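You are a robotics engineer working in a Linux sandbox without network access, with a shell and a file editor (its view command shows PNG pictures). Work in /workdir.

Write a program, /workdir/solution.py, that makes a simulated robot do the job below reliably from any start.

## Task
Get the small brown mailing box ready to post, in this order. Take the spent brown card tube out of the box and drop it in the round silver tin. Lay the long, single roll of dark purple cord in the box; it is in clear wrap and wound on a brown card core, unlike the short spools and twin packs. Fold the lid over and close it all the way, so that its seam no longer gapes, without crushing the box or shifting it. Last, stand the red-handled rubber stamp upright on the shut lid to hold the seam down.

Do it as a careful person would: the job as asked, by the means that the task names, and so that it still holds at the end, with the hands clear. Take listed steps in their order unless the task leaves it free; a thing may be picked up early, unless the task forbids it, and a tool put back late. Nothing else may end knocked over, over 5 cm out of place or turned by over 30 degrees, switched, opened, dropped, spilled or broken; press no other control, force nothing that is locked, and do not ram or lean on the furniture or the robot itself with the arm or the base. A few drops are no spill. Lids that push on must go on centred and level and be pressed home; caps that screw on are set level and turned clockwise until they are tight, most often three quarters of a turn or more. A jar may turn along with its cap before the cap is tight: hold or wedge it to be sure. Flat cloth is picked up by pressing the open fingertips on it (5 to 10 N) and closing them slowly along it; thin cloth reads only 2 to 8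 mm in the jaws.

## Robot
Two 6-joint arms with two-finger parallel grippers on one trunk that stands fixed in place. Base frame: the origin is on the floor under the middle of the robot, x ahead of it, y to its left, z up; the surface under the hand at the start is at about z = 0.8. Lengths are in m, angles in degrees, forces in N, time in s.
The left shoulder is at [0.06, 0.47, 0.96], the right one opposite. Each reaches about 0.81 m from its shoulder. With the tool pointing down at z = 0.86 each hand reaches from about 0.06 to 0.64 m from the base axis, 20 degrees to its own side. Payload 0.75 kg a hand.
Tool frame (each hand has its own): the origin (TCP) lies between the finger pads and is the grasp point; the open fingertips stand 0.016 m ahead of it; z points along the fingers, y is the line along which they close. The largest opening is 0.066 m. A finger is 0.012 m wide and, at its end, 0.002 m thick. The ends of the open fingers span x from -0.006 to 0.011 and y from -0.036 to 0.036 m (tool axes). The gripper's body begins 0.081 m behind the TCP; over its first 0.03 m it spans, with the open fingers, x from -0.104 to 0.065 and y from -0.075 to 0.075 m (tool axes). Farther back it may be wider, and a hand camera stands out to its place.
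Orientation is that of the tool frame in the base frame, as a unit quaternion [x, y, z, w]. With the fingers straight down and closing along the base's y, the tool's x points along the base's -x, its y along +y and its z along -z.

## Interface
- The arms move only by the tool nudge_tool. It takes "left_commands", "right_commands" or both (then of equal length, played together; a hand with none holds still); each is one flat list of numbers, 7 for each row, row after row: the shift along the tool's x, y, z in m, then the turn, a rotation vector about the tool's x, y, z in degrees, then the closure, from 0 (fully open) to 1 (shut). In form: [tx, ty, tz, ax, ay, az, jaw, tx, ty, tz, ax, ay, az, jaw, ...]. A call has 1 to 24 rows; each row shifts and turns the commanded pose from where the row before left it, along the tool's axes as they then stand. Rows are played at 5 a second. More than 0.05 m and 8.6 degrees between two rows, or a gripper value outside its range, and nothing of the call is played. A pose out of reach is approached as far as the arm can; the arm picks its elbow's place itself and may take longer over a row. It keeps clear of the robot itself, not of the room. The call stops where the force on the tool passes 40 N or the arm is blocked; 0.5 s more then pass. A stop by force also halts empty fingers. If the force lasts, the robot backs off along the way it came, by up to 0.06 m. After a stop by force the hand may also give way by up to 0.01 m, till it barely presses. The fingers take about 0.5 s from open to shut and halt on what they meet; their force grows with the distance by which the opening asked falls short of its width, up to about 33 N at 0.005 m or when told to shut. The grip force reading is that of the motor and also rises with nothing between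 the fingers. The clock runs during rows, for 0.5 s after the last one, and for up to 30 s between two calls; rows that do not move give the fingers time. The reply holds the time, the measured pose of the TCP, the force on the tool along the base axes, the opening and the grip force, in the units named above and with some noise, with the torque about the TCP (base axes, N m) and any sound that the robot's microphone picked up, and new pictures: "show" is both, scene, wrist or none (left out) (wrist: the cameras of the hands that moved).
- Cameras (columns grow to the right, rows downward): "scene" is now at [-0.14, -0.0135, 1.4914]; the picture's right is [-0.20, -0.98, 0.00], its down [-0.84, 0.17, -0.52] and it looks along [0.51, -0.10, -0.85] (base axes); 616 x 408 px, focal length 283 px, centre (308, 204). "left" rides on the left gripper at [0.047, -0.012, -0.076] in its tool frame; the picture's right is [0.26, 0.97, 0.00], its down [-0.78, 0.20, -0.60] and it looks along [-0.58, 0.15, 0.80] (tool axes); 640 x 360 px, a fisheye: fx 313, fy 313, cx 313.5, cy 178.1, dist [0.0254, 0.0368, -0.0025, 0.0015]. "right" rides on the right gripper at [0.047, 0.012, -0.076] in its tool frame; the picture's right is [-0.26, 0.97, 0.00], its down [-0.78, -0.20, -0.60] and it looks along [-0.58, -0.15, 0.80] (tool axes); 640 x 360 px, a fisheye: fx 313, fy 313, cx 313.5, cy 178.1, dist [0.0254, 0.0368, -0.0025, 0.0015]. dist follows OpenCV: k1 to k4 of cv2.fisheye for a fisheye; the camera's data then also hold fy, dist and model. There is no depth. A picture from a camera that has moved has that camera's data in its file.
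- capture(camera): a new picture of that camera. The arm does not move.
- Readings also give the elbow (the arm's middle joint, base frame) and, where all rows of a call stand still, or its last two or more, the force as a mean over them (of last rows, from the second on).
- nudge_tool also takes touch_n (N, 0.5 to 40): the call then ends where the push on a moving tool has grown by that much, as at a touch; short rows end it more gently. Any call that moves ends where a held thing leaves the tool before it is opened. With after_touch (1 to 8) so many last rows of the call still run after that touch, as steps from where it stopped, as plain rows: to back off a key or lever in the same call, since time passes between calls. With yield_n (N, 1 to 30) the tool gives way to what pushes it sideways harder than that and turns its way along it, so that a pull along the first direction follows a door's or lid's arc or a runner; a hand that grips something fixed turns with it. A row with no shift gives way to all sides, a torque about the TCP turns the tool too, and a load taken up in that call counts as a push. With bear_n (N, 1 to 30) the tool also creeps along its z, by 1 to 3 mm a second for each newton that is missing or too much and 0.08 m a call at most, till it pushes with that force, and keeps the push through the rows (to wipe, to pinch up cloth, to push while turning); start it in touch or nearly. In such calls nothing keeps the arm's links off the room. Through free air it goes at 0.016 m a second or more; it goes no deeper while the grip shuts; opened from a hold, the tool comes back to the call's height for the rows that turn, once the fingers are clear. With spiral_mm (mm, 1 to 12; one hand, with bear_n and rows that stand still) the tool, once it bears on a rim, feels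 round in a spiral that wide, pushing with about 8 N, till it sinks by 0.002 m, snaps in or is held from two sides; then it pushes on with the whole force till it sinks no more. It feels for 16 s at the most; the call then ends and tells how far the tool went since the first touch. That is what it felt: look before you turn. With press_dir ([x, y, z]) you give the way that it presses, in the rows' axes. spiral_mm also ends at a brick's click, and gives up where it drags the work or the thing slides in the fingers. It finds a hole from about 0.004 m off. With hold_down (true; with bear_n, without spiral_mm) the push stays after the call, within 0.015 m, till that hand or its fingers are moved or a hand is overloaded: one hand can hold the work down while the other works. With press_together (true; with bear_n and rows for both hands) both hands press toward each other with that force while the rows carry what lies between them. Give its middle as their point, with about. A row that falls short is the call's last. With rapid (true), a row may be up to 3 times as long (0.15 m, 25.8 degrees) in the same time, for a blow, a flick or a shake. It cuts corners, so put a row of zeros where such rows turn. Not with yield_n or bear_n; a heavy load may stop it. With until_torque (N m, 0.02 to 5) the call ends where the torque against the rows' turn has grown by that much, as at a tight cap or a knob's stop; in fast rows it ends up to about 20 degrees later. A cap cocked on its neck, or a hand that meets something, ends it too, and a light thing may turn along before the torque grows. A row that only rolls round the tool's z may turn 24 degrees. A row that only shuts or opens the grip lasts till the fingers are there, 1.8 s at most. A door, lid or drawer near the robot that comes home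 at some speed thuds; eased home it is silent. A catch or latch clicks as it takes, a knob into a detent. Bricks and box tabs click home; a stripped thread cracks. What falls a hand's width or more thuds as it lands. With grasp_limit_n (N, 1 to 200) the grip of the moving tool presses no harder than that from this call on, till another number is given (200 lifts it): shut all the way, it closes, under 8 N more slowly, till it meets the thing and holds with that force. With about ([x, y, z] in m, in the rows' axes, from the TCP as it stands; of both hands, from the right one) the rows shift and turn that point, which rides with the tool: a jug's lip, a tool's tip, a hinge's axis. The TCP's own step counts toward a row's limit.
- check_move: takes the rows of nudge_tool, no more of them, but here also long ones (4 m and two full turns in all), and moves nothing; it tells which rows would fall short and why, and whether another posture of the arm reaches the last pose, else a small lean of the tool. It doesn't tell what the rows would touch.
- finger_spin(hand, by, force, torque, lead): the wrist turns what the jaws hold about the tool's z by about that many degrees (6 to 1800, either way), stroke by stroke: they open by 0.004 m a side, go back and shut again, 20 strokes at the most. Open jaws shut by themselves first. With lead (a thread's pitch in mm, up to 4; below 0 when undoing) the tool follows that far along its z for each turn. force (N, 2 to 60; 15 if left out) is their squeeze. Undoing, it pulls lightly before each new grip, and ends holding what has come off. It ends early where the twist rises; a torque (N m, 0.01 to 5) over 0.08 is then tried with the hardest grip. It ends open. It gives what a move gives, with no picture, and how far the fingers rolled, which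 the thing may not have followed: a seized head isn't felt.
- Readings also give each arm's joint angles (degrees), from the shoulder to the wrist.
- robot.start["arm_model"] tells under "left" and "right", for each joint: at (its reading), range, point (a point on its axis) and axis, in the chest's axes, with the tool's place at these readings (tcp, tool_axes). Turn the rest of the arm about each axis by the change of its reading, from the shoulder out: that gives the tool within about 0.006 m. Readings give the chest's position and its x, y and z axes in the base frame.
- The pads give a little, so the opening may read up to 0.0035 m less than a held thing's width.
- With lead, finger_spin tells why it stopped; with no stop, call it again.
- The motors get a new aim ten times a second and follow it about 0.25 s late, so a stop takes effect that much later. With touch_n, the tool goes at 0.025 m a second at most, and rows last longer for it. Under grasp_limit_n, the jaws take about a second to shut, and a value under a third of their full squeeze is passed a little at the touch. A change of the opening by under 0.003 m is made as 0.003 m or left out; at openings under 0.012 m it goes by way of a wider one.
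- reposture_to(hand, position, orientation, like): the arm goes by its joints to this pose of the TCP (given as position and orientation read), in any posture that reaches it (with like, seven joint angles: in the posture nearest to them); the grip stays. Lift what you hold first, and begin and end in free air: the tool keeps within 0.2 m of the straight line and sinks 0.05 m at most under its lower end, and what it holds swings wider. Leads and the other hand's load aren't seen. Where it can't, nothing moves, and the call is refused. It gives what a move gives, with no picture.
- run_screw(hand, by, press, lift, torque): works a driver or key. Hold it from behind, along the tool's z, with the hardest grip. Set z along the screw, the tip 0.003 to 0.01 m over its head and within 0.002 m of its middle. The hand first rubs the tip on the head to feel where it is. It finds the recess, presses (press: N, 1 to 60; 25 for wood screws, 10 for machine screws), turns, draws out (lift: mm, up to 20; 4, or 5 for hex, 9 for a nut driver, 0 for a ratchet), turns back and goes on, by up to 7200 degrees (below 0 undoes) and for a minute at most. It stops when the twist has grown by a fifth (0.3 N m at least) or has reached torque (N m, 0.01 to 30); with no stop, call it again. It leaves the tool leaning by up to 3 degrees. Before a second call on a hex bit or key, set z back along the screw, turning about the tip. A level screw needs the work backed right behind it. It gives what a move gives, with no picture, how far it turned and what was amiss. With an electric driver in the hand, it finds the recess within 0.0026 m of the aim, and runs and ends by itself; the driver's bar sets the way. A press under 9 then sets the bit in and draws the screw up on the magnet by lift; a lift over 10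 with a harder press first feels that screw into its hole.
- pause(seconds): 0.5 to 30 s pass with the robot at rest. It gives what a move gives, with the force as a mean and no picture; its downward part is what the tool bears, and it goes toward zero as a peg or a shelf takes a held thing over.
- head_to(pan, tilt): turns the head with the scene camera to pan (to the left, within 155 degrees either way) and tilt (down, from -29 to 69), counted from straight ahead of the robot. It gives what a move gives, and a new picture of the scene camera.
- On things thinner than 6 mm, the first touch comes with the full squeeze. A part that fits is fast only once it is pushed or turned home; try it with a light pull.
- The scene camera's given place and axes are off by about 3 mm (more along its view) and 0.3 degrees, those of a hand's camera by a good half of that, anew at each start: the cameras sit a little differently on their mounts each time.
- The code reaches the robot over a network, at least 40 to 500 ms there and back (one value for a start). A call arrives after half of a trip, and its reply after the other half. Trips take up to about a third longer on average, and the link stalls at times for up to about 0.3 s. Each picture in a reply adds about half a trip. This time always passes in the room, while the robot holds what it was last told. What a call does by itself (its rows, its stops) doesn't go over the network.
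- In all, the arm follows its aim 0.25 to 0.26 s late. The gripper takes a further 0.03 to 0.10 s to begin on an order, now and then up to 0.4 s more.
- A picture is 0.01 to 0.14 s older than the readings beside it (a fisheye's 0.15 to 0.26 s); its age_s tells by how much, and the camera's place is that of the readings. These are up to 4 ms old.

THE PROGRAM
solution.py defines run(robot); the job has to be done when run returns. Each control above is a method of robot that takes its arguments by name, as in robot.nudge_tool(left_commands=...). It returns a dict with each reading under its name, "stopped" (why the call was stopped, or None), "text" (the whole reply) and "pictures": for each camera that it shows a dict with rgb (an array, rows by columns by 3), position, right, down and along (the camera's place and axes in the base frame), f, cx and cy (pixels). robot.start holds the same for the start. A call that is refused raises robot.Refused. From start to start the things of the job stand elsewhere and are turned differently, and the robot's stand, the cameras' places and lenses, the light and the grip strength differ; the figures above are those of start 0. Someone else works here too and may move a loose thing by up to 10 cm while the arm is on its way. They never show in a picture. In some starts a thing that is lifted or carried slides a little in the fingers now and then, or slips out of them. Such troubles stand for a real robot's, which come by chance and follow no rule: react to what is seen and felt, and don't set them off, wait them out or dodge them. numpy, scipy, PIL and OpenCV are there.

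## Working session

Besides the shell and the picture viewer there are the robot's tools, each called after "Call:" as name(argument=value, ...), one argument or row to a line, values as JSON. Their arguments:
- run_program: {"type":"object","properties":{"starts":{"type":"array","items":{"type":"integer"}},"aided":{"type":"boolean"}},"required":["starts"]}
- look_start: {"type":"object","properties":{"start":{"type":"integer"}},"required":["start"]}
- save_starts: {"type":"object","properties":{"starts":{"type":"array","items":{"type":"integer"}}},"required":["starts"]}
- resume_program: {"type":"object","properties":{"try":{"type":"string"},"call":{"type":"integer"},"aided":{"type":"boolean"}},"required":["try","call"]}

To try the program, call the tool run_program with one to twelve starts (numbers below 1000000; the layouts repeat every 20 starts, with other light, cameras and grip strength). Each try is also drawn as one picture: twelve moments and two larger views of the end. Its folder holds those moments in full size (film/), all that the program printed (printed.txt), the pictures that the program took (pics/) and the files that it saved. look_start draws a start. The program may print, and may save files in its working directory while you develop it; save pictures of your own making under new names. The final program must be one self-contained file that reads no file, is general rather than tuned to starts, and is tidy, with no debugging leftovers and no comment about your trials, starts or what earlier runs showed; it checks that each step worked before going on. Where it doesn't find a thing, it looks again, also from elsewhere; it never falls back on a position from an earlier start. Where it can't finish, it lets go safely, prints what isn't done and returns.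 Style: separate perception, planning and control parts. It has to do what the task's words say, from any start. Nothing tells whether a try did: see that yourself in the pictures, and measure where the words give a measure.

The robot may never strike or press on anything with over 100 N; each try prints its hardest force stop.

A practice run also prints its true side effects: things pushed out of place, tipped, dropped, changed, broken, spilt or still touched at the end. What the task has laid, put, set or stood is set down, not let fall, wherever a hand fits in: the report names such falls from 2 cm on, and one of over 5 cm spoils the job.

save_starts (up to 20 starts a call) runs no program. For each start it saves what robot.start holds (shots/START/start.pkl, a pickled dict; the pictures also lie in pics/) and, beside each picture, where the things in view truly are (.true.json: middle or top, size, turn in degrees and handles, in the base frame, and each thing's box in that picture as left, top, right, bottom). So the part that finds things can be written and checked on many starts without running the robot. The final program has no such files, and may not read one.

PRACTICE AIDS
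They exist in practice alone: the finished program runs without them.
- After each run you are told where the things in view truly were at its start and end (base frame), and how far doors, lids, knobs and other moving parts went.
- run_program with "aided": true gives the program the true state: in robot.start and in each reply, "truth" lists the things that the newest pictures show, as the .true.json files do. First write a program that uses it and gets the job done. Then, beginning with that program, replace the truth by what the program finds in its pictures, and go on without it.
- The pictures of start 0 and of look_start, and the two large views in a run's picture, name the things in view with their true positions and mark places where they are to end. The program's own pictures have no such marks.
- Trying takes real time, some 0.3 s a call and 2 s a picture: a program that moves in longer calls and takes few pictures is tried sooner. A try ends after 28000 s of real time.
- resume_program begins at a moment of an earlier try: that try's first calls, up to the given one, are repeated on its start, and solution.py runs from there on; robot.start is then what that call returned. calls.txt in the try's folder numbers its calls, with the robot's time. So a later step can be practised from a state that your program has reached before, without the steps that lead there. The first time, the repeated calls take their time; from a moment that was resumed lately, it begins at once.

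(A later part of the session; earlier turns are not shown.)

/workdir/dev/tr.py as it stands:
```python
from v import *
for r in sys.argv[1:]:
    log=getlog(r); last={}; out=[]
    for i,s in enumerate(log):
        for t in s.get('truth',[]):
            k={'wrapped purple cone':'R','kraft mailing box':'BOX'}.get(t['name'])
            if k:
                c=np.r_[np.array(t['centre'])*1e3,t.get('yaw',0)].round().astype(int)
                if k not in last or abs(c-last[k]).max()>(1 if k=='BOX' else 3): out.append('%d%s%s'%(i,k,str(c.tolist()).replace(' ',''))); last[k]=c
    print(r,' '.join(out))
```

Call:
run_program(
  starts=[1,2,3,5,8,15],
  aided=true,
)

```text
start 1: the program ran to its end; ended at 326 s after 118 calls; force stops 0; side effects: none; picture: runs/085_start1/film.png
truly, at the start (base frame, m): spent card core middle [0.39, 0.0, 0.825], turned -90.0 degrees; scrap tin top [0.327, -0.153, 0.804], turned 58.0 degrees; wrapped purple cone middle [0.444, 0.176, 0.815], turned -90.0 degrees; mailing box top [0.39, 0.0, 0.804], turned 90.0 degrees; mailing box lid middle [0.318, 0.0, 0.901], turned to 110.0 degrees (shut 0.0, open 115.0); rubber stamp middle [0.267, -0.297, 0.839], turned 113.0 degrees; mailing box top top [0.314, 0.0, 0.905], turned 90.0 degrees; scrap tin middle [0.327, -0.153, 0.825], turned 58.0 degrees; kraft mailing box middle [0.39, 0.0, 0.821], turned 90.0 degrees; bench scale tare button middle [0.544, -0.255, 0.819], slid to -0.0 (shut 0.0, open 0.002); whale-fall blue cord spool middle [0.603, 0.089, 0.922], turned -90.0 degrees; prussian blue cord spool middle [0.603, 0.118, 0.922], turned -90.0 degrees; jade blue cord spool middle [0.603, 0.059, 0.922], turned -90.0 degrees; iceland blue cord spool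 middle [0.603, 0.148, 0.922], turned -90.0 degrees; navy twin pack middle [0.562, -0.06, 0.814], turned -93.0 degrees; kraft sample tray middle [0.62, 0.08, 0.944], turned -90.0 degrees
truly, at the end (base frame, m): spent card core middle [0.32, -0.157, 0.825], turned -165.0 degrees; scrap tin top [0.327, -0.153, 0.804], turned 58.0 degrees; mailing box lid middle [0.397, -0.01, 0.842], turned to -0.0 degrees (shut 0.0, open 115.0); rubber stamp middle [0.267, -0.297, 0.839], turned 113.0 degrees; mailing box top top [0.403, -0.01, 0.844], turned 88.0 degrees; sponge middle [0.32, -0.6, 0.816]; spray bottle trigger middle [0.388, -0.807, 1.025], turned to -0.0 degrees (shut 0.0, open 20.0); scrap tin middle [0.327, -0.153, 0.825], turned 58.0 degrees; empty bobbin middle [0.525, 0.59, 0.822], turned 70.0 degrees; wrapped ivory spool middle [0.554, 0.443, 0.814], turned 46.0 degrees; wrapped coral spool middle [0.538, 0.336, 0.814], turned 72.0 degrees; wrapped lilac spool middle [0.527, 0.291, 0.814], turned 174.0 degrees; red cord sample sachet middle [0.55, -0.565, 0.801], turned -86.0 degrees; blue cord cone middle [0.605, 0.5, 0.862], turned -90.0 degrees; blossom twin pack middle [0.585, 0.389, 0.814], turned -52.0 degrees; green cord sample sachet middle [0.54, -0.645, 0.801], turned -96.0 degrees
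truly, parts that move: mailing box lid turns from 0 (shut) to 115 (open) degrees: 110 at the start, -0 to 110.6 on the way, -0 at the end; bench scale tare button slides from 0 (shut) to 2 (open) mm: -0 at the start, -0 to -0 on the way, -0 at the end; spray bottle trigger turns from 0 (shut) to 20 (open) degrees: -0 at the start, -0 to -0 on the way, -0 at the end
! 73 stopped in row 4 (left hand): the held thing left the tool; the commanded pose is now the measured one []
The box is ready to post.

start 2: the program ran to its end; ended at 415 s after 174 calls; force stops 0; side effects: none; picture: runs/085_start2/film.png
truly, at the start (base frame, m): spent card core middle [0.39, 0.0, 0.825], turned -90.0 degrees; scrap tin top [0.303, -0.207, 0.804], turned -32.0 degrees; wrapped purple cone middle [0.444, 0.176, 0.815], turned -90.0 degrees; mailing box top [0.39, 0.0, 0.804], turned 90.0 degrees; mailing box lid middle [0.318, 0.0, 0.901], turned to 110.0 degrees (shut 0.0, open 115.0); rubber stamp middle [0.41, -0.277, 0.839], turned -136.0 degrees; mailing box top top [0.314, 0.0, 0.905], turned 90.0 degrees; kraft mailing box middle [0.39, 0.0, 0.821], turned 90.0 degrees; scrap tin middle [0.303, -0.207, 0.825], turned -32.0 degrees; whale-fall blue cord spool middle [0.603, 0.089, 0.922], turned -90.0 degrees; jade blue cord spool middle [0.603, 0.059, 0.922], turned -90.0 degrees; prussian blue cord spool middle [0.603, 0.118, 0.922], turned -90.0 degrees; iceland blue cord spool middle [0.603, 0.148, 0.922], turned -90.0 degrees; kraft sample tray middle [0.62, 0.08, 0.944], turned -90.0 degrees; moonlight blue cord spool middle [0.632, 0.088, 0.956], turned -90.0 degrees; wave blue cord spool middle [0.632, 0.118, 0.956], turned -90.0 degrees
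truly, at the end (base frame, m): spent card core middle [0.298, -0.212, 0.825], turned -164.0 degrees; scrap tin top [0.303, -0.207, 0.804], turned -32.0 degrees; mailing box top [0.389, -0.001, 0.804], turned 90.0 degrees; mailing box lid middle [0.398, -0.001, 0.842], turned to -0.0 degrees (shut 0.0, open 115.0); rubber stamp middle [0.41, -0.277, 0.839], turned -136.0 degrees; mailing box top top [0.404, -0.001, 0.844], turned 90.0 degrees; sponge middle [0.32, -0.6, 0.816]; scrap tin middle [0.303, -0.207, 0.825], turned -32.0 degrees; spray bottle trigger middle [0.388, -0.807, 1.025], turned to -0.0 degrees (shut 0.0, open 20.0); wrapped ivory spool middle [0.554, 0.444, 0.814], turned 46.0 degrees; wrapped coral spool middle [0.538, 0.336, 0.814], turned 72.0 degrees; wrapped lilac spool middle [0.527, 0.292, 0.814], turned 174.0 degrees; red cord sample sachet middle [0.55, -0.565, 0.801], turned -86.0 degrees; blue cord cone middle [0.605, 0.5, 0.862], turned -90.0 degrees; blossom twin pack middle [0.585, 0.389, 0.814], turned -52.0 degrees; green cord sample sachet middle [0.54, -0.645, 0.801], turned -96.0 degrees
truly, parts that move: mailing box lid turns from 0 (shut) to 115 (open) degrees: 110 at the start, -0 to 110.1 on the way, -0 at the end; bench scale tare button slides from 0 (shut) to 2 (open) mm: -0 at the start, -0 to -0 on the way, -0 at the end; spray bottle trigger turns from 0 (shut) to 20 (open) degrees: -0 at the start, -0 to -0 on the way, -0 at the end
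! 114 stopped in row 4 (left hand): the held thing left the tool; the commanded pose is now the measured one []
! 129 stopped in row 4 (left hand): the held thing left the tool; the commanded pose is now the measured one []
The box is ready to post.

start 3: the program ran to its end; ended at 304 s after 127 calls; force stops 0; side effects: none; picture: runs/085_start3/film.png
truly, at the start (base frame, m): spent card core middle [0.39, 0.0, 0.825], turned -90.0 degrees; scrap tin top [0.453, -0.295, 0.804], turned -91.0 degrees; wrapped purple cone middle [0.444, 0.176, 0.815], turned -90.0 degrees; mailing box top [0.39, 0.0, 0.804], turned 90.0 degrees; mailing box lid middle [0.318, 0.0, 0.901], turned to 110.0 degrees (shut 0.0, open 115.0); rubber stamp middle [0.333, -0.304, 0.839], turned 86.0 degrees; mailing box top top [0.314, 0.0, 0.905], turned 90.0 degrees; kraft mailing box middle [0.39, 0.0, 0.821], turned 90.0 degrees; scrap tin middle [0.453, -0.295, 0.825], turned -91.0 degrees; jade blue cord spool middle [0.603, 0.059, 0.922], turned -90.0 degrees; whale-fall blue cord spool middle [0.603, 0.089, 0.922], turned -90.0 degrees; bench scale tare button middle [0.544, -0.255, 0.819], slid to -0.0 (shut 0.0, open 0.002); prussian blue cord spool middle [0.603, 0.118, 0.922], turned -90.0 degrees; iceland blue cord spool middle [0.603, 0.148, 0.922], turned -90.0 degrees; kraft sample tray middle [0.62, 0.08, 0.944], turned -90.0 degrees; moonlight blue cord spool middle [0.632, 0.088, 0.956], turned -90.0 degrees
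truly, at the end (base frame, m): spent card core middle [0.449, -0.298, 0.825], turned 179.0 degrees; scrap tin top [0.453, -0.295, 0.804], turned -91.0 degrees; mailing box top [0.394, -0.002, 0.804], turned 86.0 degrees; mailing box lid middle [0.403, -0.002, 0.842], turned to -0.0 degrees (shut 0.0, open 115.0); rubber stamp middle [0.333, -0.304, 0.839], turned 86.0 degrees; mailing box top top [0.409, -0.003, 0.844], turned 86.0 degrees; sponge middle [0.32, -0.6, 0.816]; scrap tin middle [0.453, -0.295, 0.825], turned -91.0 degrees; spray bottle trigger middle [0.388, -0.807, 1.025], turned to -0.0 degrees (shut 0.0, open 20.0); wrapped ivory spool middle [0.554, 0.443, 0.814], turned 46.0 degrees; wrapped coral spool middle [0.538, 0.336, 0.814], turned 72.0 degrees; wrapped lilac spool middle [0.527, 0.291, 0.814], turned 174.0 degrees; red cord sample sachet middle [0.55, -0.565, 0.801], turned -86.0 degrees; blue cord cone middle [0.605, 0.5, 0.862], turned -90.0 degrees; blossom twin pack middle [0.585, 0.389, 0.814], turned -52.0 degrees; green cord sample sachet middle [0.54, -0.645, 0.801], turned -96.0 degrees
truly, parts that move: mailing box lid turns from 0 (shut) to 115 (open) degrees: 110 at the start, -0 to 111.6 on the way, -0 at the end; bench scale tare button slides from 0 (shut) to 2 (open) mm: -0 at the start, -0 to -0 on the way, -0 at the end; spray bottle trigger turns from 0 (shut) to 20 (open) degrees: -0 at the start, -0 to -0 on the way, -0 at the end
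The box is ready to post.

start 5: the program ran to its end; ended at 287 s after 113 calls; force stops 0; side effects: none; picture: runs/085_start5/film.png
truly, at the start (base frame, m): spent card core middle [0.39, 0.1, 0.825], turned -90.0 degrees; scrap tin top [0.412, -0.088, 0.804], turned -139.0 degrees; wrapped purple cone middle [0.444, 0.276, 0.815], turned -90.0 degrees; mailing box top [0.39, 0.1, 0.804], turned 90.0 degrees; mailing box lid middle [0.318, 0.1, 0.901], turned to 110.0 degrees (shut 0.0, open 115.0); rubber stamp middle [0.3, -0.183, 0.839], turned 72.0 degrees; mailing box top top [0.314, 0.1, 0.905], turned 90.0 degrees; scrap tin middle [0.412, -0.088, 0.825], turned -139.0 degrees; kraft mailing box middle [0.39, 0.1, 0.821], turned 90.0 degrees; whale-fall blue cord spool middle [0.603, 0.189, 0.922], turned -90.0 degrees; prussian blue cord spool middle [0.603, 0.218, 0.922], turned -90.0 degrees; jade blue cord spool middle [0.603, 0.159, 0.922], turned -90.0 degrees; bench scale tare button middle [0.544, -0.155, 0.819], slid to -0.0 (shut 0.0, open 0.002); iceland blue cord spool middle [0.603, 0.248, 0.922], turned -90.0 degrees; moonlight blue cord spool middle [0.632, 0.188, 0.956], turned -90.0 degrees; wave blue cord spool middle [0.632, 0.218, 0.956], turned -90.0 degrees
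truly, at the end (base frame, m): spent card core middle [0.409, -0.079, 0.826], turned -115.0 degrees; scrap tin top [0.412, -0.088, 0.804], turned -139.0 degrees; mailing box top [0.388, 0.092, 0.804], turned 88.0 degrees; mailing box lid middle [0.397, 0.092, 0.842], turned to -0.0 degrees (shut 0.0, open 115.0); rubber stamp middle [0.3, -0.183, 0.839], turned 72.0 degrees; mailing box top top [0.403, 0.092, 0.844], turned 88.0 degrees; sponge middle [0.32, -0.5, 0.816]; spray bottle trigger middle [0.388, -0.707, 1.025], turned to -0.0 degrees (shut 0.0, open 20.0); spray bottle middle [0.42, -0.725, 0.935], turned -30.0 degrees; wrapped lilac spool middle [0.527, 0.391, 0.814], turned 174.0 degrees; wrapped coral spool middle [0.538, 0.436, 0.814], turned 72.0 degrees; red cord sample sachet middle [0.55, -0.465, 0.801], turned -86.0 degrees; green cord sample sachet middle [0.54, -0.545, 0.801], turned -96.0 degrees; wrapped ivory spool middle [0.554, 0.543, 0.814], turned 46.0 degrees; blossom twin pack middle [0.585, 0.489, 0.814], turned -52.0 degrees; yellow cord sample sachet middle [0.55, -0.625, 0.801], turned -81.0 degrees
truly, parts that move: mailing box lid turns from 0 (shut) to 115 (open) degrees: 110 at the start, -0 to 110.3 on the way, -0 at the end; bench scale tare button slides from 0 (shut) to 2 (open) mm: -0 at the start, -0 to -0 on the way, -0 at the end; spray bottle trigger turns from 0 (shut) to 20 (open) degrees: -0 at the start, -0 to -0 on the way, -0 at the end
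The box is ready to post.

start 8: the program ran to its end; ended at 330 s after 128 calls; force stops 0; side effects: none; picture: runs/085_start8/film.png
truly, at the start (base frame, m): spent card core middle [0.39, 0.1, 0.825], turned -90.0 degrees; scrap tin top [0.444, -0.169, 0.804], turned 177.0 degrees; wrapped purple cone middle [0.444, 0.276, 0.815], turned -90.0 degrees; mailing box top [0.39, 0.1, 0.804], turned 90.0 degrees; mailing box lid middle [0.318, 0.1, 0.901], turned to 110.0 degrees (shut 0.0, open 115.0); rubber stamp middle [0.266, -0.222, 0.839], turned 49.0 degrees; mailing box top top [0.314, 0.1, 0.905], turned 90.0 degrees; scrap tin middle [0.444, -0.169, 0.825], turned 177.0 degrees; kraft mailing box middle [0.39, 0.1, 0.821], turned 90.0 degrees; whale-fall blue cord spool middle [0.603, 0.189, 0.922], turned -90.0 degrees; jade blue cord spool middle [0.603, 0.159, 0.922], turned -90.0 degrees; prussian blue cord spool middle [0.603, 0.218, 0.922], turned -90.0 degrees; iceland blue cord spool middle [0.603, 0.248, 0.922], turned -90.0 degrees; moonlight blue cord spool middle [0.632, 0.188, 0.956], turned -90.0 degrees; kraft sample tray middle [0.62, 0.18, 0.944], turned -90.0 degrees; wave blue cord spool middle [0.632, 0.218, 0.956], turned -90.0 degrees
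truly, at the end (base frame, m): spent card core middle [0.449, -0.162, 0.826], turned -148.0 degrees; scrap tin top [0.444, -0.169, 0.804], turned 177.0 degrees; mailing box top [0.389, 0.104, 0.804], turned 82.0 degrees; mailing box lid middle [0.398, 0.102, 0.842], turned to -0.0 degrees (shut 0.0, open 115.0); rubber stamp middle [0.266, -0.222, 0.839], turned 49.0 degrees; mailing box top top [0.404, 0.101, 0.844], turned 82.0 degrees; sponge middle [0.32, -0.5, 0.816]; spray bottle trigger middle [0.388, -0.707, 1.025], turned to -0.0 degrees (shut 0.0, open 20.0); spray bottle middle [0.42, -0.725, 0.935], turned -30.0 degrees; wrapped lilac spool middle [0.527, 0.391, 0.814], turned 174.0 degrees; wrapped coral spool middle [0.538, 0.436, 0.814], turned 72.0 degrees; red cord sample sachet middle [0.55, -0.465, 0.801], turned -86.0 degrees; green cord sample sachet middle [0.54, -0.545, 0.801], turned -96.0 degrees; wrapped ivory spool middle [0.554, 0.543, 0.814], turned 46.0 degrees; blossom twin pack middle [0.585, 0.489, 0.814], turned -52.0 degrees; scrap tin middle [0.444, -0.169, 0.825], turned 177.0 degrees
truly, parts that move: mailing box lid turns from 0 (shut) to 115 (open) degrees: 110 at the start, -0 to 110.7 on the way, -0 at the end; bench scale tare button slides from 0 (shut) to 2 (open) mm: -0 at the start, -0 to -0 on the way, -0 at the end; spray bottle trigger turns from 0 (shut) to 20 (open) degrees: -0 at the start, -0 to -0 on the way, -0 at the end
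! 73 stopped in row 4 (left hand): the held thing left the tool; the commanded pose is now the measured one []
The box is ready to post.

start 15: the program ran to its end; ended at 265 s after 103 calls; force stops 0; side effects: none; picture: runs/085_start15/film.png
truly, at the start (base frame, m): spent card core middle [0.39, 0.05, 0.825], turned -90.0 degrees; scrap tin top [0.296, -0.128, 0.804], turned -77.0 degrees; wrapped purple cone middle [0.444, 0.226, 0.815], turned -90.0 degrees; mailing box top [0.39, 0.05, 0.804], turned 90.0 degrees; mailing box lid middle [0.318, 0.05, 0.901], turned to 110.0 degrees (shut 0.0, open 115.0); rubber stamp middle [0.394, -0.27, 0.839], turned 16.0 degrees; mailing box top top [0.314, 0.05, 0.905], turned 90.0 degrees; scrap tin middle [0.296, -0.128, 0.825], turned -77.0 degrees; kraft mailing box middle [0.39, 0.05, 0.821], turned 90.0 degrees; prussian blue cord spool middle [0.603, 0.168, 0.922], turned -90.0 degrees; whale-fall blue cord spool middle [0.603, 0.139, 0.922], turned -90.0 degrees; iceland blue cord spool middle [0.603, 0.198, 0.922], turned -90.0 degrees; jade blue cord spool middle [0.603, 0.109, 0.922], turned -90.0 degrees; wave blue cord spool middle [0.632, 0.168, 0.956], turned -90.0 degrees; moonlight blue cord spool middle [0.632, 0.138, 0.956], turned -90.0 degrees; sea blue cord spool middle [0.632, 0.197, 0.956], turned -90.0 degrees
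truly, at the end (base frame, m): spent card core middle [0.297, -0.119, 0.826], turned -142.0 degrees; scrap tin top [0.296, -0.128, 0.804], turned -77.0 degrees; mailing box lid middle [0.4, 0.046, 0.842], turned to -0.0 degrees (shut 0.0, open 115.0); rubber stamp middle [0.394, -0.27, 0.839], turned 16.0 degrees; mailing box top top [0.406, 0.046, 0.844], turned 89.0 degrees; sponge middle [0.32, -0.55, 0.816]; spray bottle trigger middle [0.388, -0.757, 1.025], turned to -0.0 degrees (shut 0.0, open 20.0); scrap tin middle [0.296, -0.128, 0.825], turned -77.0 degrees; wrapped coral spool middle [0.538, 0.386, 0.814], turned 72.0 degrees; wrapped lilac spool middle [0.527, 0.341, 0.814], turned 174.0 degrees; wrapped ivory spool middle [0.554, 0.493, 0.814], turned 46.0 degrees; red cord sample sachet middle [0.55, -0.515, 0.801], turned -86.0 degrees; spray bottle middle [0.42, -0.775, 0.935], turned -30.0 degrees; green cord sample sachet middle [0.54, -0.595, 0.801], turned -96.0 degrees; blossom twin pack middle [0.585, 0.439, 0.814], turned -52.0 degrees; blue cord cone middle [0.605, 0.55, 0.862], turned -90.0 degrees
truly, parts that move: mailing box lid turns from 0 (shut) to 115 (open) degrees: 110 at the start, -0 to 110.1 on the way, -0 at the end; bench scale tare button slides from 0 (shut) to 2 (open) mm: -0 at the start, -0 to -0 on the way, -0 at the end; spray bottle trigger turns from 0 (shut) to 20 (open) degrees: -0 at the start, -0 to -0 on the way, -0 at the end
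The box is ready to post.
```

```bash
cd /workdir; cp dev/final_v4.py.txt solution.py; cd dev; for s in 1 2 3 5 8 15; do echo == $s; python3 tr.py 085_start$s | head -60; done; grep -n "STAGED" ../runs/085_*/printed.txt
```

```text
== 1
085_start1 0R[444,176,815,-90] 0BOX[390,0,821,90] 41R[431,117,814,-88] 42R[431,105,814,-79] 55R[466,104,814,-81] 72R[468,95,814,-82] 72BOX[388,-4,821,90] 88R[473,88,814,-86] 88BOX[387,-8,821,88] 89R[475,88,841,-86] 90R[467,68,863,-102] 91R[452,43,871,-125] 92R[429,19,880,-149] 93R[406,-2,879,-173] 94R[400,-7,876,180] 97R[394,-14,875,179] 100R[391,-14,864,180] 101R[378,-13,819,180] 111BOX[388,-10,821,88]
== 2
085_start2 0R[444,176,815,-90] 0BOX[390,0,821,90] 45R[438,115,814,-94] 46R[436,103,814,-93] 59R[450,103,814,-93] 74R[470,102,814,-94] 87R[471,97,814,-95] 88R[472,96,840,-95] 89R[470,129,871,-95] 90R[459,173,884,-94] 91R[444,217,875,-94] 92R[426,256,882,-94] 95R[425,257,853,-93] 96R[426,258,823,-93] 97R[427,258,815,-93] 112R[427,251,815,-92] 113R[430,250,842,-92] 114R[412,266,814,-107] 127R[410,258,814,-107] 128R[413,258,840,-107] 129R[415,256,817,-135] 143R[409,251,817,-133] 144R[413,251,845,-132] 145R[410,252,851,-157] 146R[405,251,843,-175] 148R[421,207,852,-178] 149R[431,158,860,-178] 150R[432,117,888,-178] 151R[427,67,891,-178] 152R[413,20,892,-177] 153R[403,-4,883,-177] 156R[398,-3,871,-177] 157R[385,-4,825,-177] 158R[388,-4,818,-177] 158BOX[388,0,821,90]
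== 3
085_start3 0R[444,176,815,-90] 0BOX[390,0,821,90] 45R[431,113,814,-100] 46R[426,94,814,-99] 59R[470,93,814,-96] 73R[472,86,814,-97] 73BOX[388,-4,821,89] 74R[474,84,838,-98] 75R[459,101,869,-97] 76R[431,133,873,-97] 77R[420,146,882,-97] 80R[421,145,832,-97] 81R[422,144,815,-97] 98R[422,133,815,-96] 99R[422,133,837,-96] 100R[427,115,880,-106] 101R[426,79,896,-127] 102R[423,45,899,-147] 103R[415,15,897,-170] 104R[410,-2,882,179] 107R[406,-3,867,-177] 109R[406,-1,871,-177] 110R[395,-1,827,-177] 111R[394,-1,819,-178] 111BOX[393,-2,821,86]
== 5
085_start5 0R[444,276,815,-90] 0BOX[390,100,821,90] 54R[444,269,815,-95] 55R[433,205,814,-99] 56R[429,192,814,-97] 69R[474,187,814,-95] 69BOX[390,98,821,89] 83R[474,182,815,-96] 83BOX[387,93,821,88] 84R[474,182,841,-96] 85R[468,168,870,-82] 86R[457,152,874,-59] 87R[441,133,885,-37] 88R[423,114,889,-15] 89R[409,101,884,-1] 92R[406,96,885,-2] 95R[401,95,872,-3] 96R[388,95,827,-3] 97R[388,94,819,-3]
== 8
085_start8 0R[444,276,815,-90] 0BOX[390,100,821,90] 44R[438,214,814,-96] 45R[434,194,814,-95] 58R[467,189,814,-97] 72R[468,185,838,-100] 72BOX[389,98,821,89] 73R[479,174,814,-111] 73BOX[387,84,821,82] 89R[481,173,838,-112] 90R[465,147,871,-128] 91R[439,116,881,-151] 92R[408,90,882,-175] 93R[396,80,877,175] 96R[391,81,864,175] 97R[378,82,820,175] 98BOX[389,82,821,82] 117BOX[390,80,821,82] 118BOX[389,99,821,82] 119BOX[389,104,821,82]
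== 15
085_start15 0R[444,226,815,-90] 0BOX[390,50,821,90] 45R[438,158,814,-96] 46R[437,146,814,-97] 61R[466,146,814,-97] 76R[465,139,816,-98] 77R[466,140,843,-98] 78R[457,120,878,-81] 78BOX[390,48,821,89] 79R[442,102,875,-58] 80R[428,81,887,-36] 81R[415,62,893,-14] 82R[401,52,886,0] 85R[399,52,873,0] 86R[386,49,826,0] 87R[378,49,818,0] 95BOX[391,46,821,89]
```

```bash
cd /workdir; cat src/40_plan.py
```

```text
# ======================================================================== planning

HOVER = 0.04          # how far back from a grasp the hand takes its last look
HEADROOM = 0.026      # how far over a rim a load hangs before it is lowered
TIP = np.array([0.003, 0.0, 0.018])
EYE, GAZE = np.array([0.047, 0.0, -0.076]), np.array([-0.434, 0.0, 0.901])
BODY = np.concatenate([edge_points(cuboid((-0.028, 0.028), (-0.075, 0.075), (-0.111, -0.081)), 9),
                       edge_points(cuboid((-0.104, 0), (-0.028, 0.028), (-0.111, -0.081)), 6),
                       edge_points(cuboid((0.028, 0.065), (-0.034, 0.034), (-0.111, -0.07)), 4),
                       lathe([(0.045, -z) for z in np.arange(0.12, 0.26, 0.02)], 12)])

# The attitudes of the tool that are tried, and what each costs for leaning oddly.
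ANGLES = cuboid(range(-180, 180, 15), range(-54, 67, 8), range(-24, 25, 8))
ATTITUDES = np.array([attitude(*angles) for angles in ANGLES])
ODDNESS = abs(ANGLES[:, 1] - 18) / 16 + abs(ANGLES[:, 2]) / 7

# Where a thing is to go: the spot under its middle, the ways that its z may point (None for any),
# the shifts from there at which it may be let go, the rim to pass over, the thing that the spot is in or on,
# and the way out from there for each metre of height.
Goal = namedtuple("Goal", "spot ways shifts rim landmark exit", defaults=(UP,))
Transfer = namedtuple("Transfer", "cost arm grasp release goal")


class Kinematics:
    """An arm as waist, shoulder, elbow and a wrist whose three axes meet."""

    FLANGE = np.array([[0.0, 0.0, 1.0], [0.0, 1.0, 0.0], [-1.0, 0.0, 0.0]])
    LOW, HIGH = np.array([-150, -150, 28, -120, 12, -160]), np.array([150, -14, 150, 120, 118, 160])

    def __init__(self, start, side):
        model = start["arm_model"][side]
        shoulder, elbow, wrist = np.array(model["point"])[[1, 3, 5]]
        self.shoulder = shoulder + start["chest position"]
        self.upper, self.fore = np.linalg.norm(elbow - shoulder), np.linalg.norm(wrist - elbow)
        self.hand = np.linalg.norm(model["tcp"] - wrist)

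    def joints(self, pose):
        """The joint angles for a pose, or for arrays of positions and axes."""
        a, b = self.upper, self.fore
        x, y, z = (pose[0] - self.hand * pose[1][..., 2] - self.shoulder).T
        far = np.sqrt(x * x + y * y + z * z).clip(0.05, a + b - 0.001)
        waist = np.arctan2(y, x)
        rise = np.arctan2(z, np.hypot(x, y)) + np.arccos((a * a + far * far - b * b) / (2 * a * far))
        bend = np.arccos((far * far - a * a - b * b) / (2 * a * b))
        fore = Rotation.from_euler("ZY", np.transpose([waist, bend - rise])).inv().as_matrix()
        wrist = np.moveaxis(fore @ pose[1] @ self.FLANGE.T, (-2, -1), (0, 1))
        return np.degrees([waist, -rise, bend, np.arctan2(wrist[1, 0], -wrist[2, 0]),
                           np.arccos(wrist[0, 0].clip(-1, 1)), np.arctan2(wrist[0, 1], wrist[0, 2])]).T

    def pose(self, joints):
        upper = turn("ZY", joints[:2])
        fore = upper @ rotation([0, joints[2], 0])
        axes = fore @ turn("XYX", joints[3:]) @ self.FLANGE
        return self.shoulder + self.upper * upper[:, 0] + self.fore * fore[:, 0] + self.hand * axes[:, 2], axes

    def strain(self, *poses):
        """What the worst of the poses costs for a twisted wrist and for joints near the end of their range."""
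        joints = np.array([self.joints(pose) for pose in poses])
        room = np.minimum(joints - self.LOW, self.HIGH - joints).min(-1)
        cost = 0.7 * (12 - room).clip(0) + abs(joints[..., 3]) / 40 + abs(joints[..., 5]) / 45
        return np.where(room < 0, np.inf, cost).max(0)

    def lifted(self, pose, heights):
        """The pose raised by each of the heights, as far as the joints' ranges allow."""
        joints = self.joints((pose[0] + np.outer(heights, UP), np.array([pose[1]] * len(heights))))
        joints = joints.clip(np.minimum(self.LOW, joints[0]), np.maximum(self.HIGH, joints[0]))
        return [self.pose(row) for row in joints]

    def sweep(self, start, end, step):
        """Poses on the way that the joints take from start to end, each kept in its range."""
        first, last = self.joints(start), self.joints(end).clip(self.LOW, self.HIGH)
        count = max(len(between(start, end, step, 500 * step)), int(abs(last - first).max() / (500 * step)))
        return [self.pose(joints) for joints in np.linspace(first, last, count + 1)[1:]]


def hand_points(width, load=None):
    """Points all over the hand and over its load, in the tool frame. A roll that is held on edge may swing."""
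    pieces = [edge_points(block_corners(block), 5) for block in (load.blocks() if load else [])]
    pitches = (0, -60, 60) if isinstance(load, Roll) and width < Roll.ON_EDGE else (0,)
    return np.concatenate([*finger_points(width), BODY] + [piece @ turn("Y", [pitch])
                                                           for piece in pieces for pitch in pitches])


class Room:
    """How far each place over the bench is from the nearest of some blocks, up to FAR."""

    CELL, UNIT, FAR = 0.002, 0.0002, 0.035
    CORNER, LAST = np.array([0.1, -0.64, TABLE - 0.01]), np.array([290, 640, 135])

    def __init__(self, blocks):
        self.gaps = np.full(self.LAST + 1, self.FAR / self.UNIT, np.uint8)
        for block in blocks:
            ((position, axes), low, high), corners = block, block_corners(block)
            span = tuple(map(slice, self.cells(corners.min(0) - self.FAR), self.cells(corners.max(0) + self.FAR) + 1))
            lines = [first + self.CELL * cells for first, cells in zip(self.CORNER - position, np.ogrid[span])]
            squares = 0
            for axis, least, most in zip(axes.T, low, high):
                along = sum(np.float32(line * share) for line, share in zip(lines, axis) if abs(share) > 1e-4)
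                squares = squares + np.maximum(least - along, along - most).clip(0) ** 2
            self.gaps[span] = np.minimum(self.gaps[span], np.sqrt(squares) / self.UNIT)

    def cells(self, points):
        return np.rint((points - self.CORNER) / self.CELL).astype(int).clip(0, self.LAST)

    def clearance(self, pose, points):
        """The least distance of the tool's points from the blocks."""
        return self.gaps[tuple(self.cells(placed(pose, points)).T)].min() * self.UNIT

    def risk(self, poses, points, margin=0.011):
        """What it costs that the tool comes nearer to the blocks than the margin."""
        gap = np.inf
        for pose in poses:
            gap = min(gap, self.clearance(pose, points))
            if gap < 0.001:
                return np.inf
        return 16 * max(0, 1 - gap / margin) ** 1.5


def ranked(costs, surcharge, bound, count=1):
    """The cheapest options under the bound as (total cost, index); the slow surcharge is asked sparingly."""
    best = []
    for index in np.argsort(costs):
        if costs[index] >= (best[-1][0] if len(best) == count else bound):
            break
        total = costs[index] + surcharge(index)
        if total < bound:
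            best = sorted(best + [(total, index)])[:count]
    return best


def route(kinematics, start, goal, points, room, step, margin=0.025):
    """The way to the goal that rises no more than it takes to keep the margin, as far as that can be kept."""
    ends = [(pose[0], room.clearance(pose, points) - 0.003) for pose in (start, goal)]

    def shortfall(pose):
        wanted = min(margin, *(gap + 0.3 * np.linalg.norm(pose[0] - position) for position, gap in ends))
        return max(0, wanted - room.clearance(pose, points))

    way = [start] + kinematics.sweep(start, goal, 0.006)
    if any(map(shortfall, way)):
        lifts = np.arange(0, 0.24, 0.006)
        columns = [kinematics.lifted(pose, lifts) for pose in way]
        costs = np.array([[shortfall(pose) for pose in column] for column in columns]) * 5000 + 25 * lifts + 1
        way = [columns[station][level] for station, level in cheapest_profile(costs)]
    return thinned(way + [goal], step, 7)


def cheapest_profile(costs):
    """The cells (station, level) of the cheapest walk through all stations that begins and ends on level 0."""
    levels = np.arange(costs.shape[1])
    totals, entries = np.where(levels == 0, 0.0, np.inf), []
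    for column in costs:
        sums = np.cumsum(column)
        options = totals[:, None] + abs(sums - sums[:, None]) + column[np.minimum.outer(levels, levels)]
        totals = options.min(0)
        entries.append(options.argmin(0))
    cells, level = [], 0
    for station in reversed(range(len(costs))):
        entry = entries[station][level]
        cells += [(station, passed) for passed in np.linspace(level, entry, abs(entry - level) + 1, dtype=int)]
        level = entry
    return cells[::-1]


def viewpoint(arm, bench, point, tool, distance):
    """A pose, with axes near the given ones, whose camera looks at the point from that far; or None."""
    tools = np.concatenate([[tool], ATTITUDES[(ANGLES[:, 2] == 0) & (ANGLES[:, 1] > -20)]])
    positions = point - tools @ (EYE + distance * GAZE)
    turns = np.degrees(Rotation.from_matrix(tools @ tool.T).magnitude())
    flatness = np.degrees(np.arccos(-(tools @ GAZE)[:, 2]))
    costs = arm.kinematics.strain((positions, tools)) + turns / 10 + (flatness - 46).clip(0) / 4
    points, room = hand_points(arm.OPEN, arm.load), Room(bench.blocks(type(arm.load)))
    screens = bench[Box].blocks() if Box in bench else []

    def surcharge(index):
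        pose = positions[index], tools[index]
        return room.risk([pose], points, 0.03) + 15 * screened(placed(pose, EYE), point[None], screens)[0]

    return next(((positions[index], tools[index]) for _, index in ranked(costs, surcharge, 50)), None)


def heading(tool):
    """The yaw of the tool's attitude."""
    return bearing(-tool[:, 0])


def lowest_tip(tools, width):
    """How far the lower fingertip is above the TCP."""
    return (tools[..., 2, :] @ cuboid((-0.002, 0.007), (-width / 2, width / 2), [0.017]).T).min(-1)


def backed(pose, distance):
    return moved(pose, -distance * pose[1][..., 2])


def in_hand(grasp, thing):
    """The thing in the tool frame, as the closing fingers will centre and turn it."""
    position, axes = chained(inverse(grasp), thing.pose())
    centre = placed((position, axes), thing.centre()) * [1, 0, 1]
    axes = swing(axes[:, 2], unit(axes[:, 2] * [1, 0, 1])) @ axes
    return thing.at(centre - axes @ thing.centre(), axes)


def plan_grasps(arm, bench, room, thing, count):
    """The cheapest poses in which to close the fingers on the thing, as (cost, pose)."""
    axis, handle = thing.pose()[1][:, 2], placed(thing.pose(), thing.handle())
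    tools = turn("Z", [bearing(axis) * (abs(axis[2]) < 0.9)]) @ ATTITUDES
    square = abs(tools[:, :, 1] @ axis) < np.sin(np.radians(thing.SKEW))
    tools, oddness = (np.repeat(values[square], len(thing.GRIPS), 0) for values in (tools, ODDNESS))
    along, beside, short = np.resize(thing.GRIPS, (len(tools), 3)).T[..., None]
    poses = handle + along * axis + beside * tools[:, :, 1] - short * tools[:, :, 2], tools
    costs = (oddness + thing.insecurity(tools) + (250 * abs(along) + 550 * abs(beside) + 250 * short).ravel()
             + arm.kinematics.strain(poses, backed(poses, HOVER), moved(poses, 0.05 * UP)))
    opening = bench.opening(thing)
    costs[poses[0][:, 2] + lowest_tip(tools, opening) < bench.floor(handle, type(thing)) + 0.001] = np.inf
    points, between_tips = hand_points(opening), cuboid((-0.002, 0.007), np.arange(-0.5, 0.5, 0.04) * opening, [0.017])

    def surcharge(index):
        pose = poses[0][index], tools[index]
        if room.clearance(pose, between_tips) < 0.001:
            return np.inf
        return room.risk([pose, backed(pose, HOVER / 2), backed(pose, HOVER), moved(pose, 0.03 * UP)], points)

    return [(cost, (poses[0][index], tools[index])) for cost, index in ranked(costs, surcharge, 30, count)]


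def over_rim(release, load, goal):
    """The pose over the release in which the load hangs clear of the goal's rim."""
    bottom = placed(release, np.concatenate(load.corners()))[:, 2].min()
    return moved(release, goal.exit * (goal.rim + HEADROOM - bottom))


def plan_release(arm, room, load, goal, width, near=None):
    """The cheapest pose, if possible with axes near the given ones, in which to let go of the load."""
    tools, costs = ATTITUDES, ODDNESS
    if near is not None:
        tools = np.concatenate([[near], tools])
        costs = np.r_[0, costs] / 2 + np.degrees(Rotation.from_matrix(tools @ near.T).magnitude()) / 5
    if goal.ways is not None:
        axes = tools @ load.pose()[1][:, 2]
        wanted = goal.ways[(axes @ goal.ways.T).argmax(1)]
        close = (axes * wanted).sum(1) > np.cos(np.radians(10))
        tools, costs = (swing(axes, wanted) @ tools)[close], costs[close]
    bottoms = np.minimum((tools[:, 2] @ np.concatenate(load.corners()).T).min(1), lowest_tip(tools, width) - 0.001)
    outline = tools[:, :2] @ np.concatenate([block_corners(block) for block in load.blocks()]).T
    positions = goal.spot - np.c_[(outline.min(2) + outline.max(2)) / 2, bottoms]
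    positions = np.concatenate([positions + shift for shift in goal.shifts])
    tools = np.concatenate([tools] * len(goal.shifts))
    rise = goal.exit * (goal.rim + HEADROOM - goal.spot[2])
    costs = (np.concatenate([costs + shift @ shift / 0.012 ** 2 for shift in goal.shifts])
             + arm.kinematics.strain((positions, tools), (positions + rise, tools)))
    points = hand_points(width + load.SLACK)

    def surcharge(index):
        return room.risk([(positions[index] + rise * share, tools[index]) for share in (0, 0.3, 0.6, 1)], points)

    return next(((cost, (positions[index], tools[index])) for cost, index in ranked(costs, surcharge, 30)),
                (np.inf, None))


def plan_holds(arms, bench, room, thing):
    """The cheapest grasps of all arms, as (cost, arm, pose)."""
    holds = [(cost, arm, grasp) for arm in arms for cost, grasp in plan_grasps(arm, bench, room, thing, 60)]
    return sorted(holds, key=lambda hold: hold[0])


def plan_transfer(holds, room, thing, goal):
    """The cheapest way to take the thing to the goal by one of the holds."""
    best = Transfer(np.inf, None, None, None, goal)
    for cost, arm, grasp in holds:
        if cost < best.cost:
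            extra, release = plan_release(arm, room, in_hand(grasp, thing), goal, thing.WIDTH)
            if cost + extra < best.cost:
                best = Transfer(cost + extra, arm, grasp, release, goal)
    return best


def free_spots(bench, kind, near):
    """A few bare spots on the bench, apart from each other, the nearest to a point first."""
    spots = np.insert(grid(0.3, 0.02) + [0.3, near[1]], 2, TABLE, axis=1)
    taken = np.concatenate([edge_points(corners, 8) for thing in bench.others(kind) for corners in thing.corners()])
    chosen = []
    for spot in sorted(spots[abs(spots[:, 0] - 0.34) < 0.09], key=lambda spot: np.linalg.norm(spot - near)):
        if (all(np.linalg.norm(spot - other) > 0.09 for other in chosen)
                and np.linalg.norm((taken - spot)[:, :2], axis=1).min() > 0.07):
            chosen.append(spot)
    return chosen[:4]


def on_bench(spot, ways):
    """The load is brought there so high that it is clear of the bench even if it hangs end down."""
    return Goal(spot, ways, np.zeros((1, 3)), TABLE + 0.04, None)


def plan_lift(arms, bench, thing, goal):
    """The transfer that only lifts a thing that lies at its goal, so that it can be set down again."""
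    holds = plan_holds(arms, bench, Room(bench.blocks(type(thing))), thing)
    cost, arm, grasp = holds[0] if holds else (np.inf, None, None)
    return Transfer(cost, arm, grasp, grasp, goal)


def plan_move(arms, bench, thing, goal):
    """The transfer to the goal or, if that is awkward, to a stop on the bench from which it is easier."""
    room = Room(bench.blocks(type(thing)))
    holds = plan_holds(arms, bench, room, thing)
    best = plan_transfer(holds, room, thing, goal)
    bound = best.cost - 6
    for spot in free_spots(bench, type(thing), thing.middle()):
        for height, axes in thing.stops():
            if holds and bound > max(12, holds[0][0] + 2):
                first = plan_transfer(holds, room, thing, on_bench(spot, axes[None, :, 2]))
                if first.cost < bound:
                    stopped = thing.at(spot + height * UP, axes)
                    onward = plan_transfer(plan_holds(arms, bench, room, stopped), room, stopped, goal)
                    if onward.cost < bound:
                        best, bound = first, max(first.cost, onward.cost)
    return best


def likely_pushes(bench, thing):
    """Spots behind the thing, each with the shift of a fingertip that takes it into the open; the best first."""
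    balls, pushes = thing.balls(), []
    handy = bench[Box].middle()[0] + 0.02 if bench[Box].inset(balls).min() > 0 else 0.36
    tightest = min(bench.wall_gaps(balls).min(), thing.BALL) - 0.003

    def openness(points):
        gaps = bench.wall_gaps(points).clip(0, 0.035) - 0.1 * abs(points[..., 0] - handy)
        return np.mean(gaps.mean(-1) + gaps.max(-1))

    for way in lathe([(1, 0)], 24):
        tips = balls.mean(0) - np.outer(np.arange(0.004, 0.08, 0.001), way)
        spans = np.linalg.norm((balls - tips[:, None])[..., :2], axis=2) - thing.BALL
        tips[:, 2] = balls[spans.argmin(1), 2] + 0.4 * thing.BALL
        last = np.argmax((spans.min(1) > 0.02) | (bench.wall_gaps(tips) < 0.0025))
        leeway = spans[last].min()
        stages = balls + np.multiply.outer([0.008, 0.018, 0.028], way)[:, None]
        shift = way * (leeway + 0.028)
        passage = bench.wall_gaps(np.linspace(tips[last], tips[last] + shift, 12))
        if bench.wall_gaps(stages).min() > tightest and passage.min() > min(passage[0], 0.012) - 0.0005:
            gain = openness(stages) - openness(balls)
            pushes.append((gain * max(leeway + 0.005, 0.0001), tips[last], shift))
    return [push[1:] for push in sorted(pushes, key=lambda push: -push[0])[:6]]


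def likely_slides(bench, roll):
    """The same for a roll that lies along the outside of the box, where a finger in the gap would shove the box.

    It is pushed at one end till its middle is past the corner. A roll that lies free gets no such pushes.
    """
    middle, axis, balls = roll.pose()[0], unit(roll.pose()[1][:, 2] * [1, 1, 0]), roll.balls()
    girth = middle + np.outer(np.linspace(-0.034, 0.034, 35), np.cross(UP, axis))      # of the roll, fin and fingers
    if bench[Box].inset(middle) > 0 or middle[2] > TABLE + 2 * Roll.RADIUS or bench.wall_gaps(girth).min() > 0.002:
        return []
    tightest, pushes = min(bench.wall_gaps(balls).min(), Roll.RADIUS) - 0.003, []
    outward = unit(max(girth[[0, -1]], key=bench.wall_gaps) - middle)
    for end, slant in itertools.product((axis, -axis), (0.09, 0.0, 0.18)):
        way = unit(end + slant * outward)
        shifts = np.outer(np.arange(0.02, 0.13, 0.005), way)
        unhindered = np.minimum.accumulate(bench.wall_gaps(balls + shifts[:, None]).min(1)) > tightest
        for shift in shifts[unhindered & (bench.wall_gaps(girth + shifts[:, None]).min(1) > 0.015)][:1]:
            ahead = (balls + shift)[:, 0].max() + Roll.RADIUS
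            cost = shift @ way - 0.4 * shift[0] + 0.2 * abs(slant - 0.09) + 2 * max(ahead - STOCK_LINE, 0)
            pushes.append((cost, middle - 0.08 * way - 0.003 * UP, shift + 0.024 * way))
    return [push[1:] for push in sorted(pushes, key=lambda push: push[0])[:4]]


def plan_nudge(arms, bench, thing, pushes):
    """An arm, the pose in which its shut fingertips stand behind the thing, and their shift; or None."""
    room, points, options = Room(bench.blocks(type(thing))), hand_points(0), []
    points = points[points[:, 2] < 0.005]
    for rank, (tip, shift) in enumerate(pushes):
        poses = tip - ATTITUDES @ TIP, ATTITUDES

        def surcharge(index):
            pose = poses[0][index] + 0.003 * unit(shift), ATTITUDES[index]      # the fingers may brush the wall
            stroke = between(pose, moved(pose, shift), 0.025, 1)
            return room.risk([pose, backed(pose, HOVER / 2), backed(pose, HOVER), *stroke], points)

        for arm in arms:
            costs = (3 * rank + ODDNESS / 2 + 3 * abs(ATTITUDES[:, :, 0] @ unit(shift))
                     + arm.kinematics.strain(poses, backed(poses, HOVER)))
            options += [(cost, (arm, (poses[0][index], ATTITUDES[index]), shift))
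                        for cost, index in ranked(costs, surcharge, 40)]
    return min(options, key=lambda option: option[0], default=(0, None))[1]


def plan_fold(arms, bench):
    """An arm, and the poses in which its shut fingertips push the lid over and ease it home."""
    box = bench[Box]
    angles = np.r_[np.arange(box.angle + 20, 12, -5), np.arange(10, -1, -0.6)]
    radii = np.interp(angles, (0, 90), (0.0855, 0.088))      # the fingertip rolls on the lid
    tips = np.array([placed(box.opened(angle).lid(), [radius, 0, 0.001]) for angle, radius in zip(angles, radii)])
    level = ANGLES[:, 2] == 0
    tools, points = ATTITUDES[level], hand_points(0)
    points = points[points[:, 2] < -0.035]
    stages = [(tip, Room(bench.blocks(Box) + box.opened(min(angle, box.angle)).blocks()))
              for tip, angle in zip(tips[::3], angles[::3])]

    def surcharge(index):
        tool = tools[index]
        return max(room.risk([(tip - tool @ TIP, tool)], points, 0.015) for tip, room in stages)

    options = []
    for arm in arms:
        costs = ODDNESS[level] + arm.kinematics.strain(*((tip - tools @ TIP, tools) for tip, _ in stages))
        options += [(cost, arm, tools[index]) for cost, index in ranked(costs, surcharge, 30)]
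    if not options:
        return None, []
    _, arm, tool = min(options, key=lambda option: option[0])
    return arm, [(tip - tool @ TIP, tool) for tip in tips]
```

```bash
cd /workdir; bash dev/c.sh 085_start8 55 92 | cut -c1-220; cat src/50_control.py
```

```text
 59 nudge Roll => True
 60 find => S(.94 Box[.3792 .1039] yaw .9 lid 109.5)
 64 align => S(.63 Box[.3793 .1037] yaw 1.2 lid 109.2) d[-2 -3 -4]
 64 find => S(.79 Roll^[.4435 .1885 .8171] z[.99 -.08 -.11])
 64 read_label Roll^[.4435 .1885 .8171] z[.99 -.08 -.11] => Roll^[.4435 .1885 .8171] z[-.99 .08 .11]
 64 nudge Roll => False
 64 plan_move => T(17.0 L ([.46 .191 .824] <-4,10,-8>) -> ([.373 .099 .83] <-85,15,-16>) Box)
 67 align => S(.89 Roll^[.4438 .1886 .8171] z[-.99 .09 .11]) d[-6 -2 1]
 71 grip L 0 28.000 at [.4628 .1897 .821] w.040
 72 pick L 0 => True
! 73 stopped in row 4 (L hand): the held thing L the tool
 76 find => S(.85 Box[.3769 .0873] yaw -6.9 lid 109.2)
 80 align => S(.96 Box[.3769 .0875] yaw -6.7 lid 112.4) d[-2 -2 -2]
 80 find => S(.84 Roll?[.4551 .1766 .8149] z[-.93 .38 0])
 80 read_label Roll?[.4551 .1766 .8149] z[-.93 .38 0] => Roll^[.4551 .1766 .8149] z[-.93 .38 0]
 80 nudge Roll => False
 80 plan_move => T(18.8 L ([.458 .187 .823] <-22,10,-8>) -> ([.371 .101 .83] <-94,9,-15>) Box)
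 83 align => S(.91 Roll^[.4553 .1766 .8149] z[-.93 .37 0]) d[-4 -1 -0]
 88 grip L 0 28.000 at [.4602 .1842 .821] w.043
 89 pick L 0 => True
The box is ready to post.
# ======================================================================== control


class Slipped(Exception):
    """The load has left the fingers."""


class Arm:
    """One arm, moved by the true pose of its tool; load is what it holds, in the tool frame.

    Each joint has to be led by its PLAY in the way that it moves; sag is what it falls short by
    beyond that, and offsets are what the pictures show its reading to be off by.
    """

    PLAY = np.array([0.15, 0.4, 0.48, 0.22, 0.25, 0.2])
    OPEN = 0.066

    def __init__(self, robot, side):
        self.robot, self.side, self.reply = robot, side, robot.start
        self.load, self.taken_at = None, 0.0      # and the opening at which the fingers met it
        self.kinematics = Kinematics(robot.start, side)
        self.offsets, self.sag, self.way = np.zeros(6), np.zeros(6), np.zeros(6)
        self.aim = self.kinematics.joints(self.reading())
        self.jaw = float(np.clip(1 - self.width() / self.OPEN, 0, 1))
        self.home = np.array([0.22, np.copysign(0.45, self.kinematics.shoulder[1]), 1.05]), attitude(0)

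    def width(self):
        return self.reply[f"{self.side}_width"]

    def reading(self):
        return (np.array(self.reply[f"{self.side}_position"]),
                Rotation.from_quat(self.reply[f"{self.side}_orientation"]).as_matrix())

    def joints(self):
        return self.kinematics.joints(self.reading()) + self.offsets

    def pose(self):
        return self.kinematics.pose(self.joints())

    def placed_load(self):
        """The load in the base frame."""
        return self.load.at(*chained(self.pose(), self.load.pose()))

    def holds(self, thing):
        return thing.WIDTHS[0] < self.width() < thing.WIDTHS[1]

    def twisted(self):
        """Whether a roll that was taken lying flat has turned in the fingers, so that its pose is unknown."""
        least = max(self.taken_at - 0.0025, Roll.ON_EDGE)
        return isinstance(self.load, Roll) and self.load.flat and self.width() < least

    def lead(self, pose):
        """How far the aim has to be ahead of the joints; the shoulder's load and friction grow with the reach."""
        reach = np.linalg.norm((backed(pose, self.kinematics.hand)[0] - self.kinematics.shoulder)[:2])
        return self.sag + self.PLAY * self.way + np.eye(6)[1] * (0.9 - reach * (3.2 - 1.6 * self.way[1]))

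    def sinking_way(self):
        """The way in which each joint moves as the tool sinks."""
        return np.clip((self.kinematics.joints(moved(self.pose(), -0.005 * UP)) - self.joints()) / 0.15, -1, 1)

    def play(self, rows, **options):
        """Play one call; returns whether it ran to its end."""
        commands = {f"{self.side}_commands": np.ravel([[*row, self.jaw] for row in rows]).astype(float).tolist()}
        width = self.width()
        self.reply = self.robot.nudge_tool(**commands, **{"show": "none", **options})
        stopped = self.reply["stopped"]
        if stopped or "bear_n" in options:      # the robot has shifted the aim itself
            self.aim, self.sag = self.kinematics.joints(self.reading()), np.zeros(6)
        if "bear_n" in options and not stopped:
            self.way = self.sinking_way()
            self.aim = self.aim + self.lead(self.pose())
        if self.load and (stopped or self.width() < width - 0.001):      # the load may still be sliding
            self.reply = self.robot.pause(seconds=1.0)
        if self.load and not self.holds(self.load):
            raise Slipped
        return not stopped

    def wait(self, rows=1, **options):
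        return self.play(np.zeros((rows, 6)), **options)

    def follow(self, poses, free=True):
        """Go through the poses, a row each; returns whether nothing stopped it.

        At the end of a move through free air the arm learns its sag.
        """
        joints, aim, rows = self.joints(), self.kinematics.pose(self.aim), []
        for pose in poses:
            goal = self.kinematics.joints(pose)
            self.way = np.clip(self.way + (goal - joints) / 0.15, -1, 1)
            joints, self.aim = goal, goal - self.offsets + self.lead(pose)
            for position, axes in between(aim, self.kinematics.pose(self.aim), 0.049, 8.4):
                rows.append([*(position - aim[0]) @ aim[1], *rotation_vector(aim[1].T @ axes)])
                aim = position, axes
        if not all(self.play(rows[first:first + 24]) for first in range(0, len(rows), 24)):
            return False
        if free:
            self.sag = np.clip(self.sag + 0.7 * (joints - self.joints()), -2, 2)
        return True

    def go(self, pose, step=0.008, free=True):
        return self.follow(between(self.pose(), pose, step, 4), free)

    def distance(self, pose):
        return np.linalg.norm(self.pose()[0] - pose[0])

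    def settle(self, pose, tolerance=0.002):
        """Go to the pose, and make up for what the soft joints fall short by; give up if something is in the way."""
        sag = self.sag
        for _ in range(3):
            if self.distance(pose) < tolerance:
                break
            if not self.go(pose, 0.006) or self.distance(pose) > 0.009:
                self.sag = sag
                return False
        return True

    def feel_floor(self, floor):
        """Sink till a fingertip touches the floor, and correct the offsets by that; returns whether it did."""
        def gap():
            return self.pose()[0][2] + lowest_tip(self.pose()[1], self.width()) - floor

        self.bear_down(gap() + 0.012, 3)
        if gap() > 0.011:
            return False
        self.offsets = self.offsets + self.kinematics.joints(moved(self.pose(), -gap() * UP)) - self.joints()
        return True

    def rise(self, height, way=UP):
        return self.follow(self.kinematics.sweep(self.pose(), moved(self.pose(), height * way), 0.008))

    def bear_down(self, depth, force):
        """Take up the shoulder's play, sink by feel by little more than the depth, and press with the force."""
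        if self.way[1] < self.sinking_way()[1] - 0.2:
            self.way = self.sinking_way()
            self.follow([self.pose()], free=False)
        self.wait(min(int(depth / 0.0032) + 4, 24), bear_n=force, press_dir=(-self.pose()[1][2]).tolist())

    def sink(self, depth):
        """Let the load down by feel till it sinks no more, or has passed the depth."""
        bottom = self.pose()[0][2] - depth
        for _ in range(8):
            height = self.pose()[0][2]
            self.bear_down(max(height - bottom, 0.02), 3)
            if not bottom < self.pose()[0][2] < height - 0.002:
                break

    def push(self, shift):
        """Move slowly by the shift, with a fingertip against something."""
        self.go(moved(self.pose(), shift), 0.003, free=False)

    def drag(self, shift, force):
        """Move by the shift and the joints' play while bearing down, so that what is under the tips comes along."""
        axes, shift = self.pose()[1], shift + 0.006 * unit(shift)
        self.play([[*shift @ axes / 12, 0, 0, 0]] * 12, bear_n=force, press_dir=(-axes[2]).tolist())

    def grip(self, width, force=15.0):
        jaw = float(np.clip(1 - width / self.OPEN, 0, 1))
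        if jaw != self.jaw:
            self.jaw = jaw
            self.wait(2, grasp_limit_n=force)

    def span(self):
        """How wide the load may be between the fingers once it rests."""
        return max(self.width(), self.load.WIDTH)

    def let_go(self):
        width, self.load = self.span() + self.load.SLACK, None
        self.grip(width)

    def look(self, spread):
        """The view of the hand's camera, in which the joints' offsets may be off by the spread."""
        self.wait(show="wrist")
        picture = self.reply["pictures"][self.side]
        view = HandView(picture, self.kinematics, self.reading(), self.offsets, self.width())
        view.spread = spread
        return view
```

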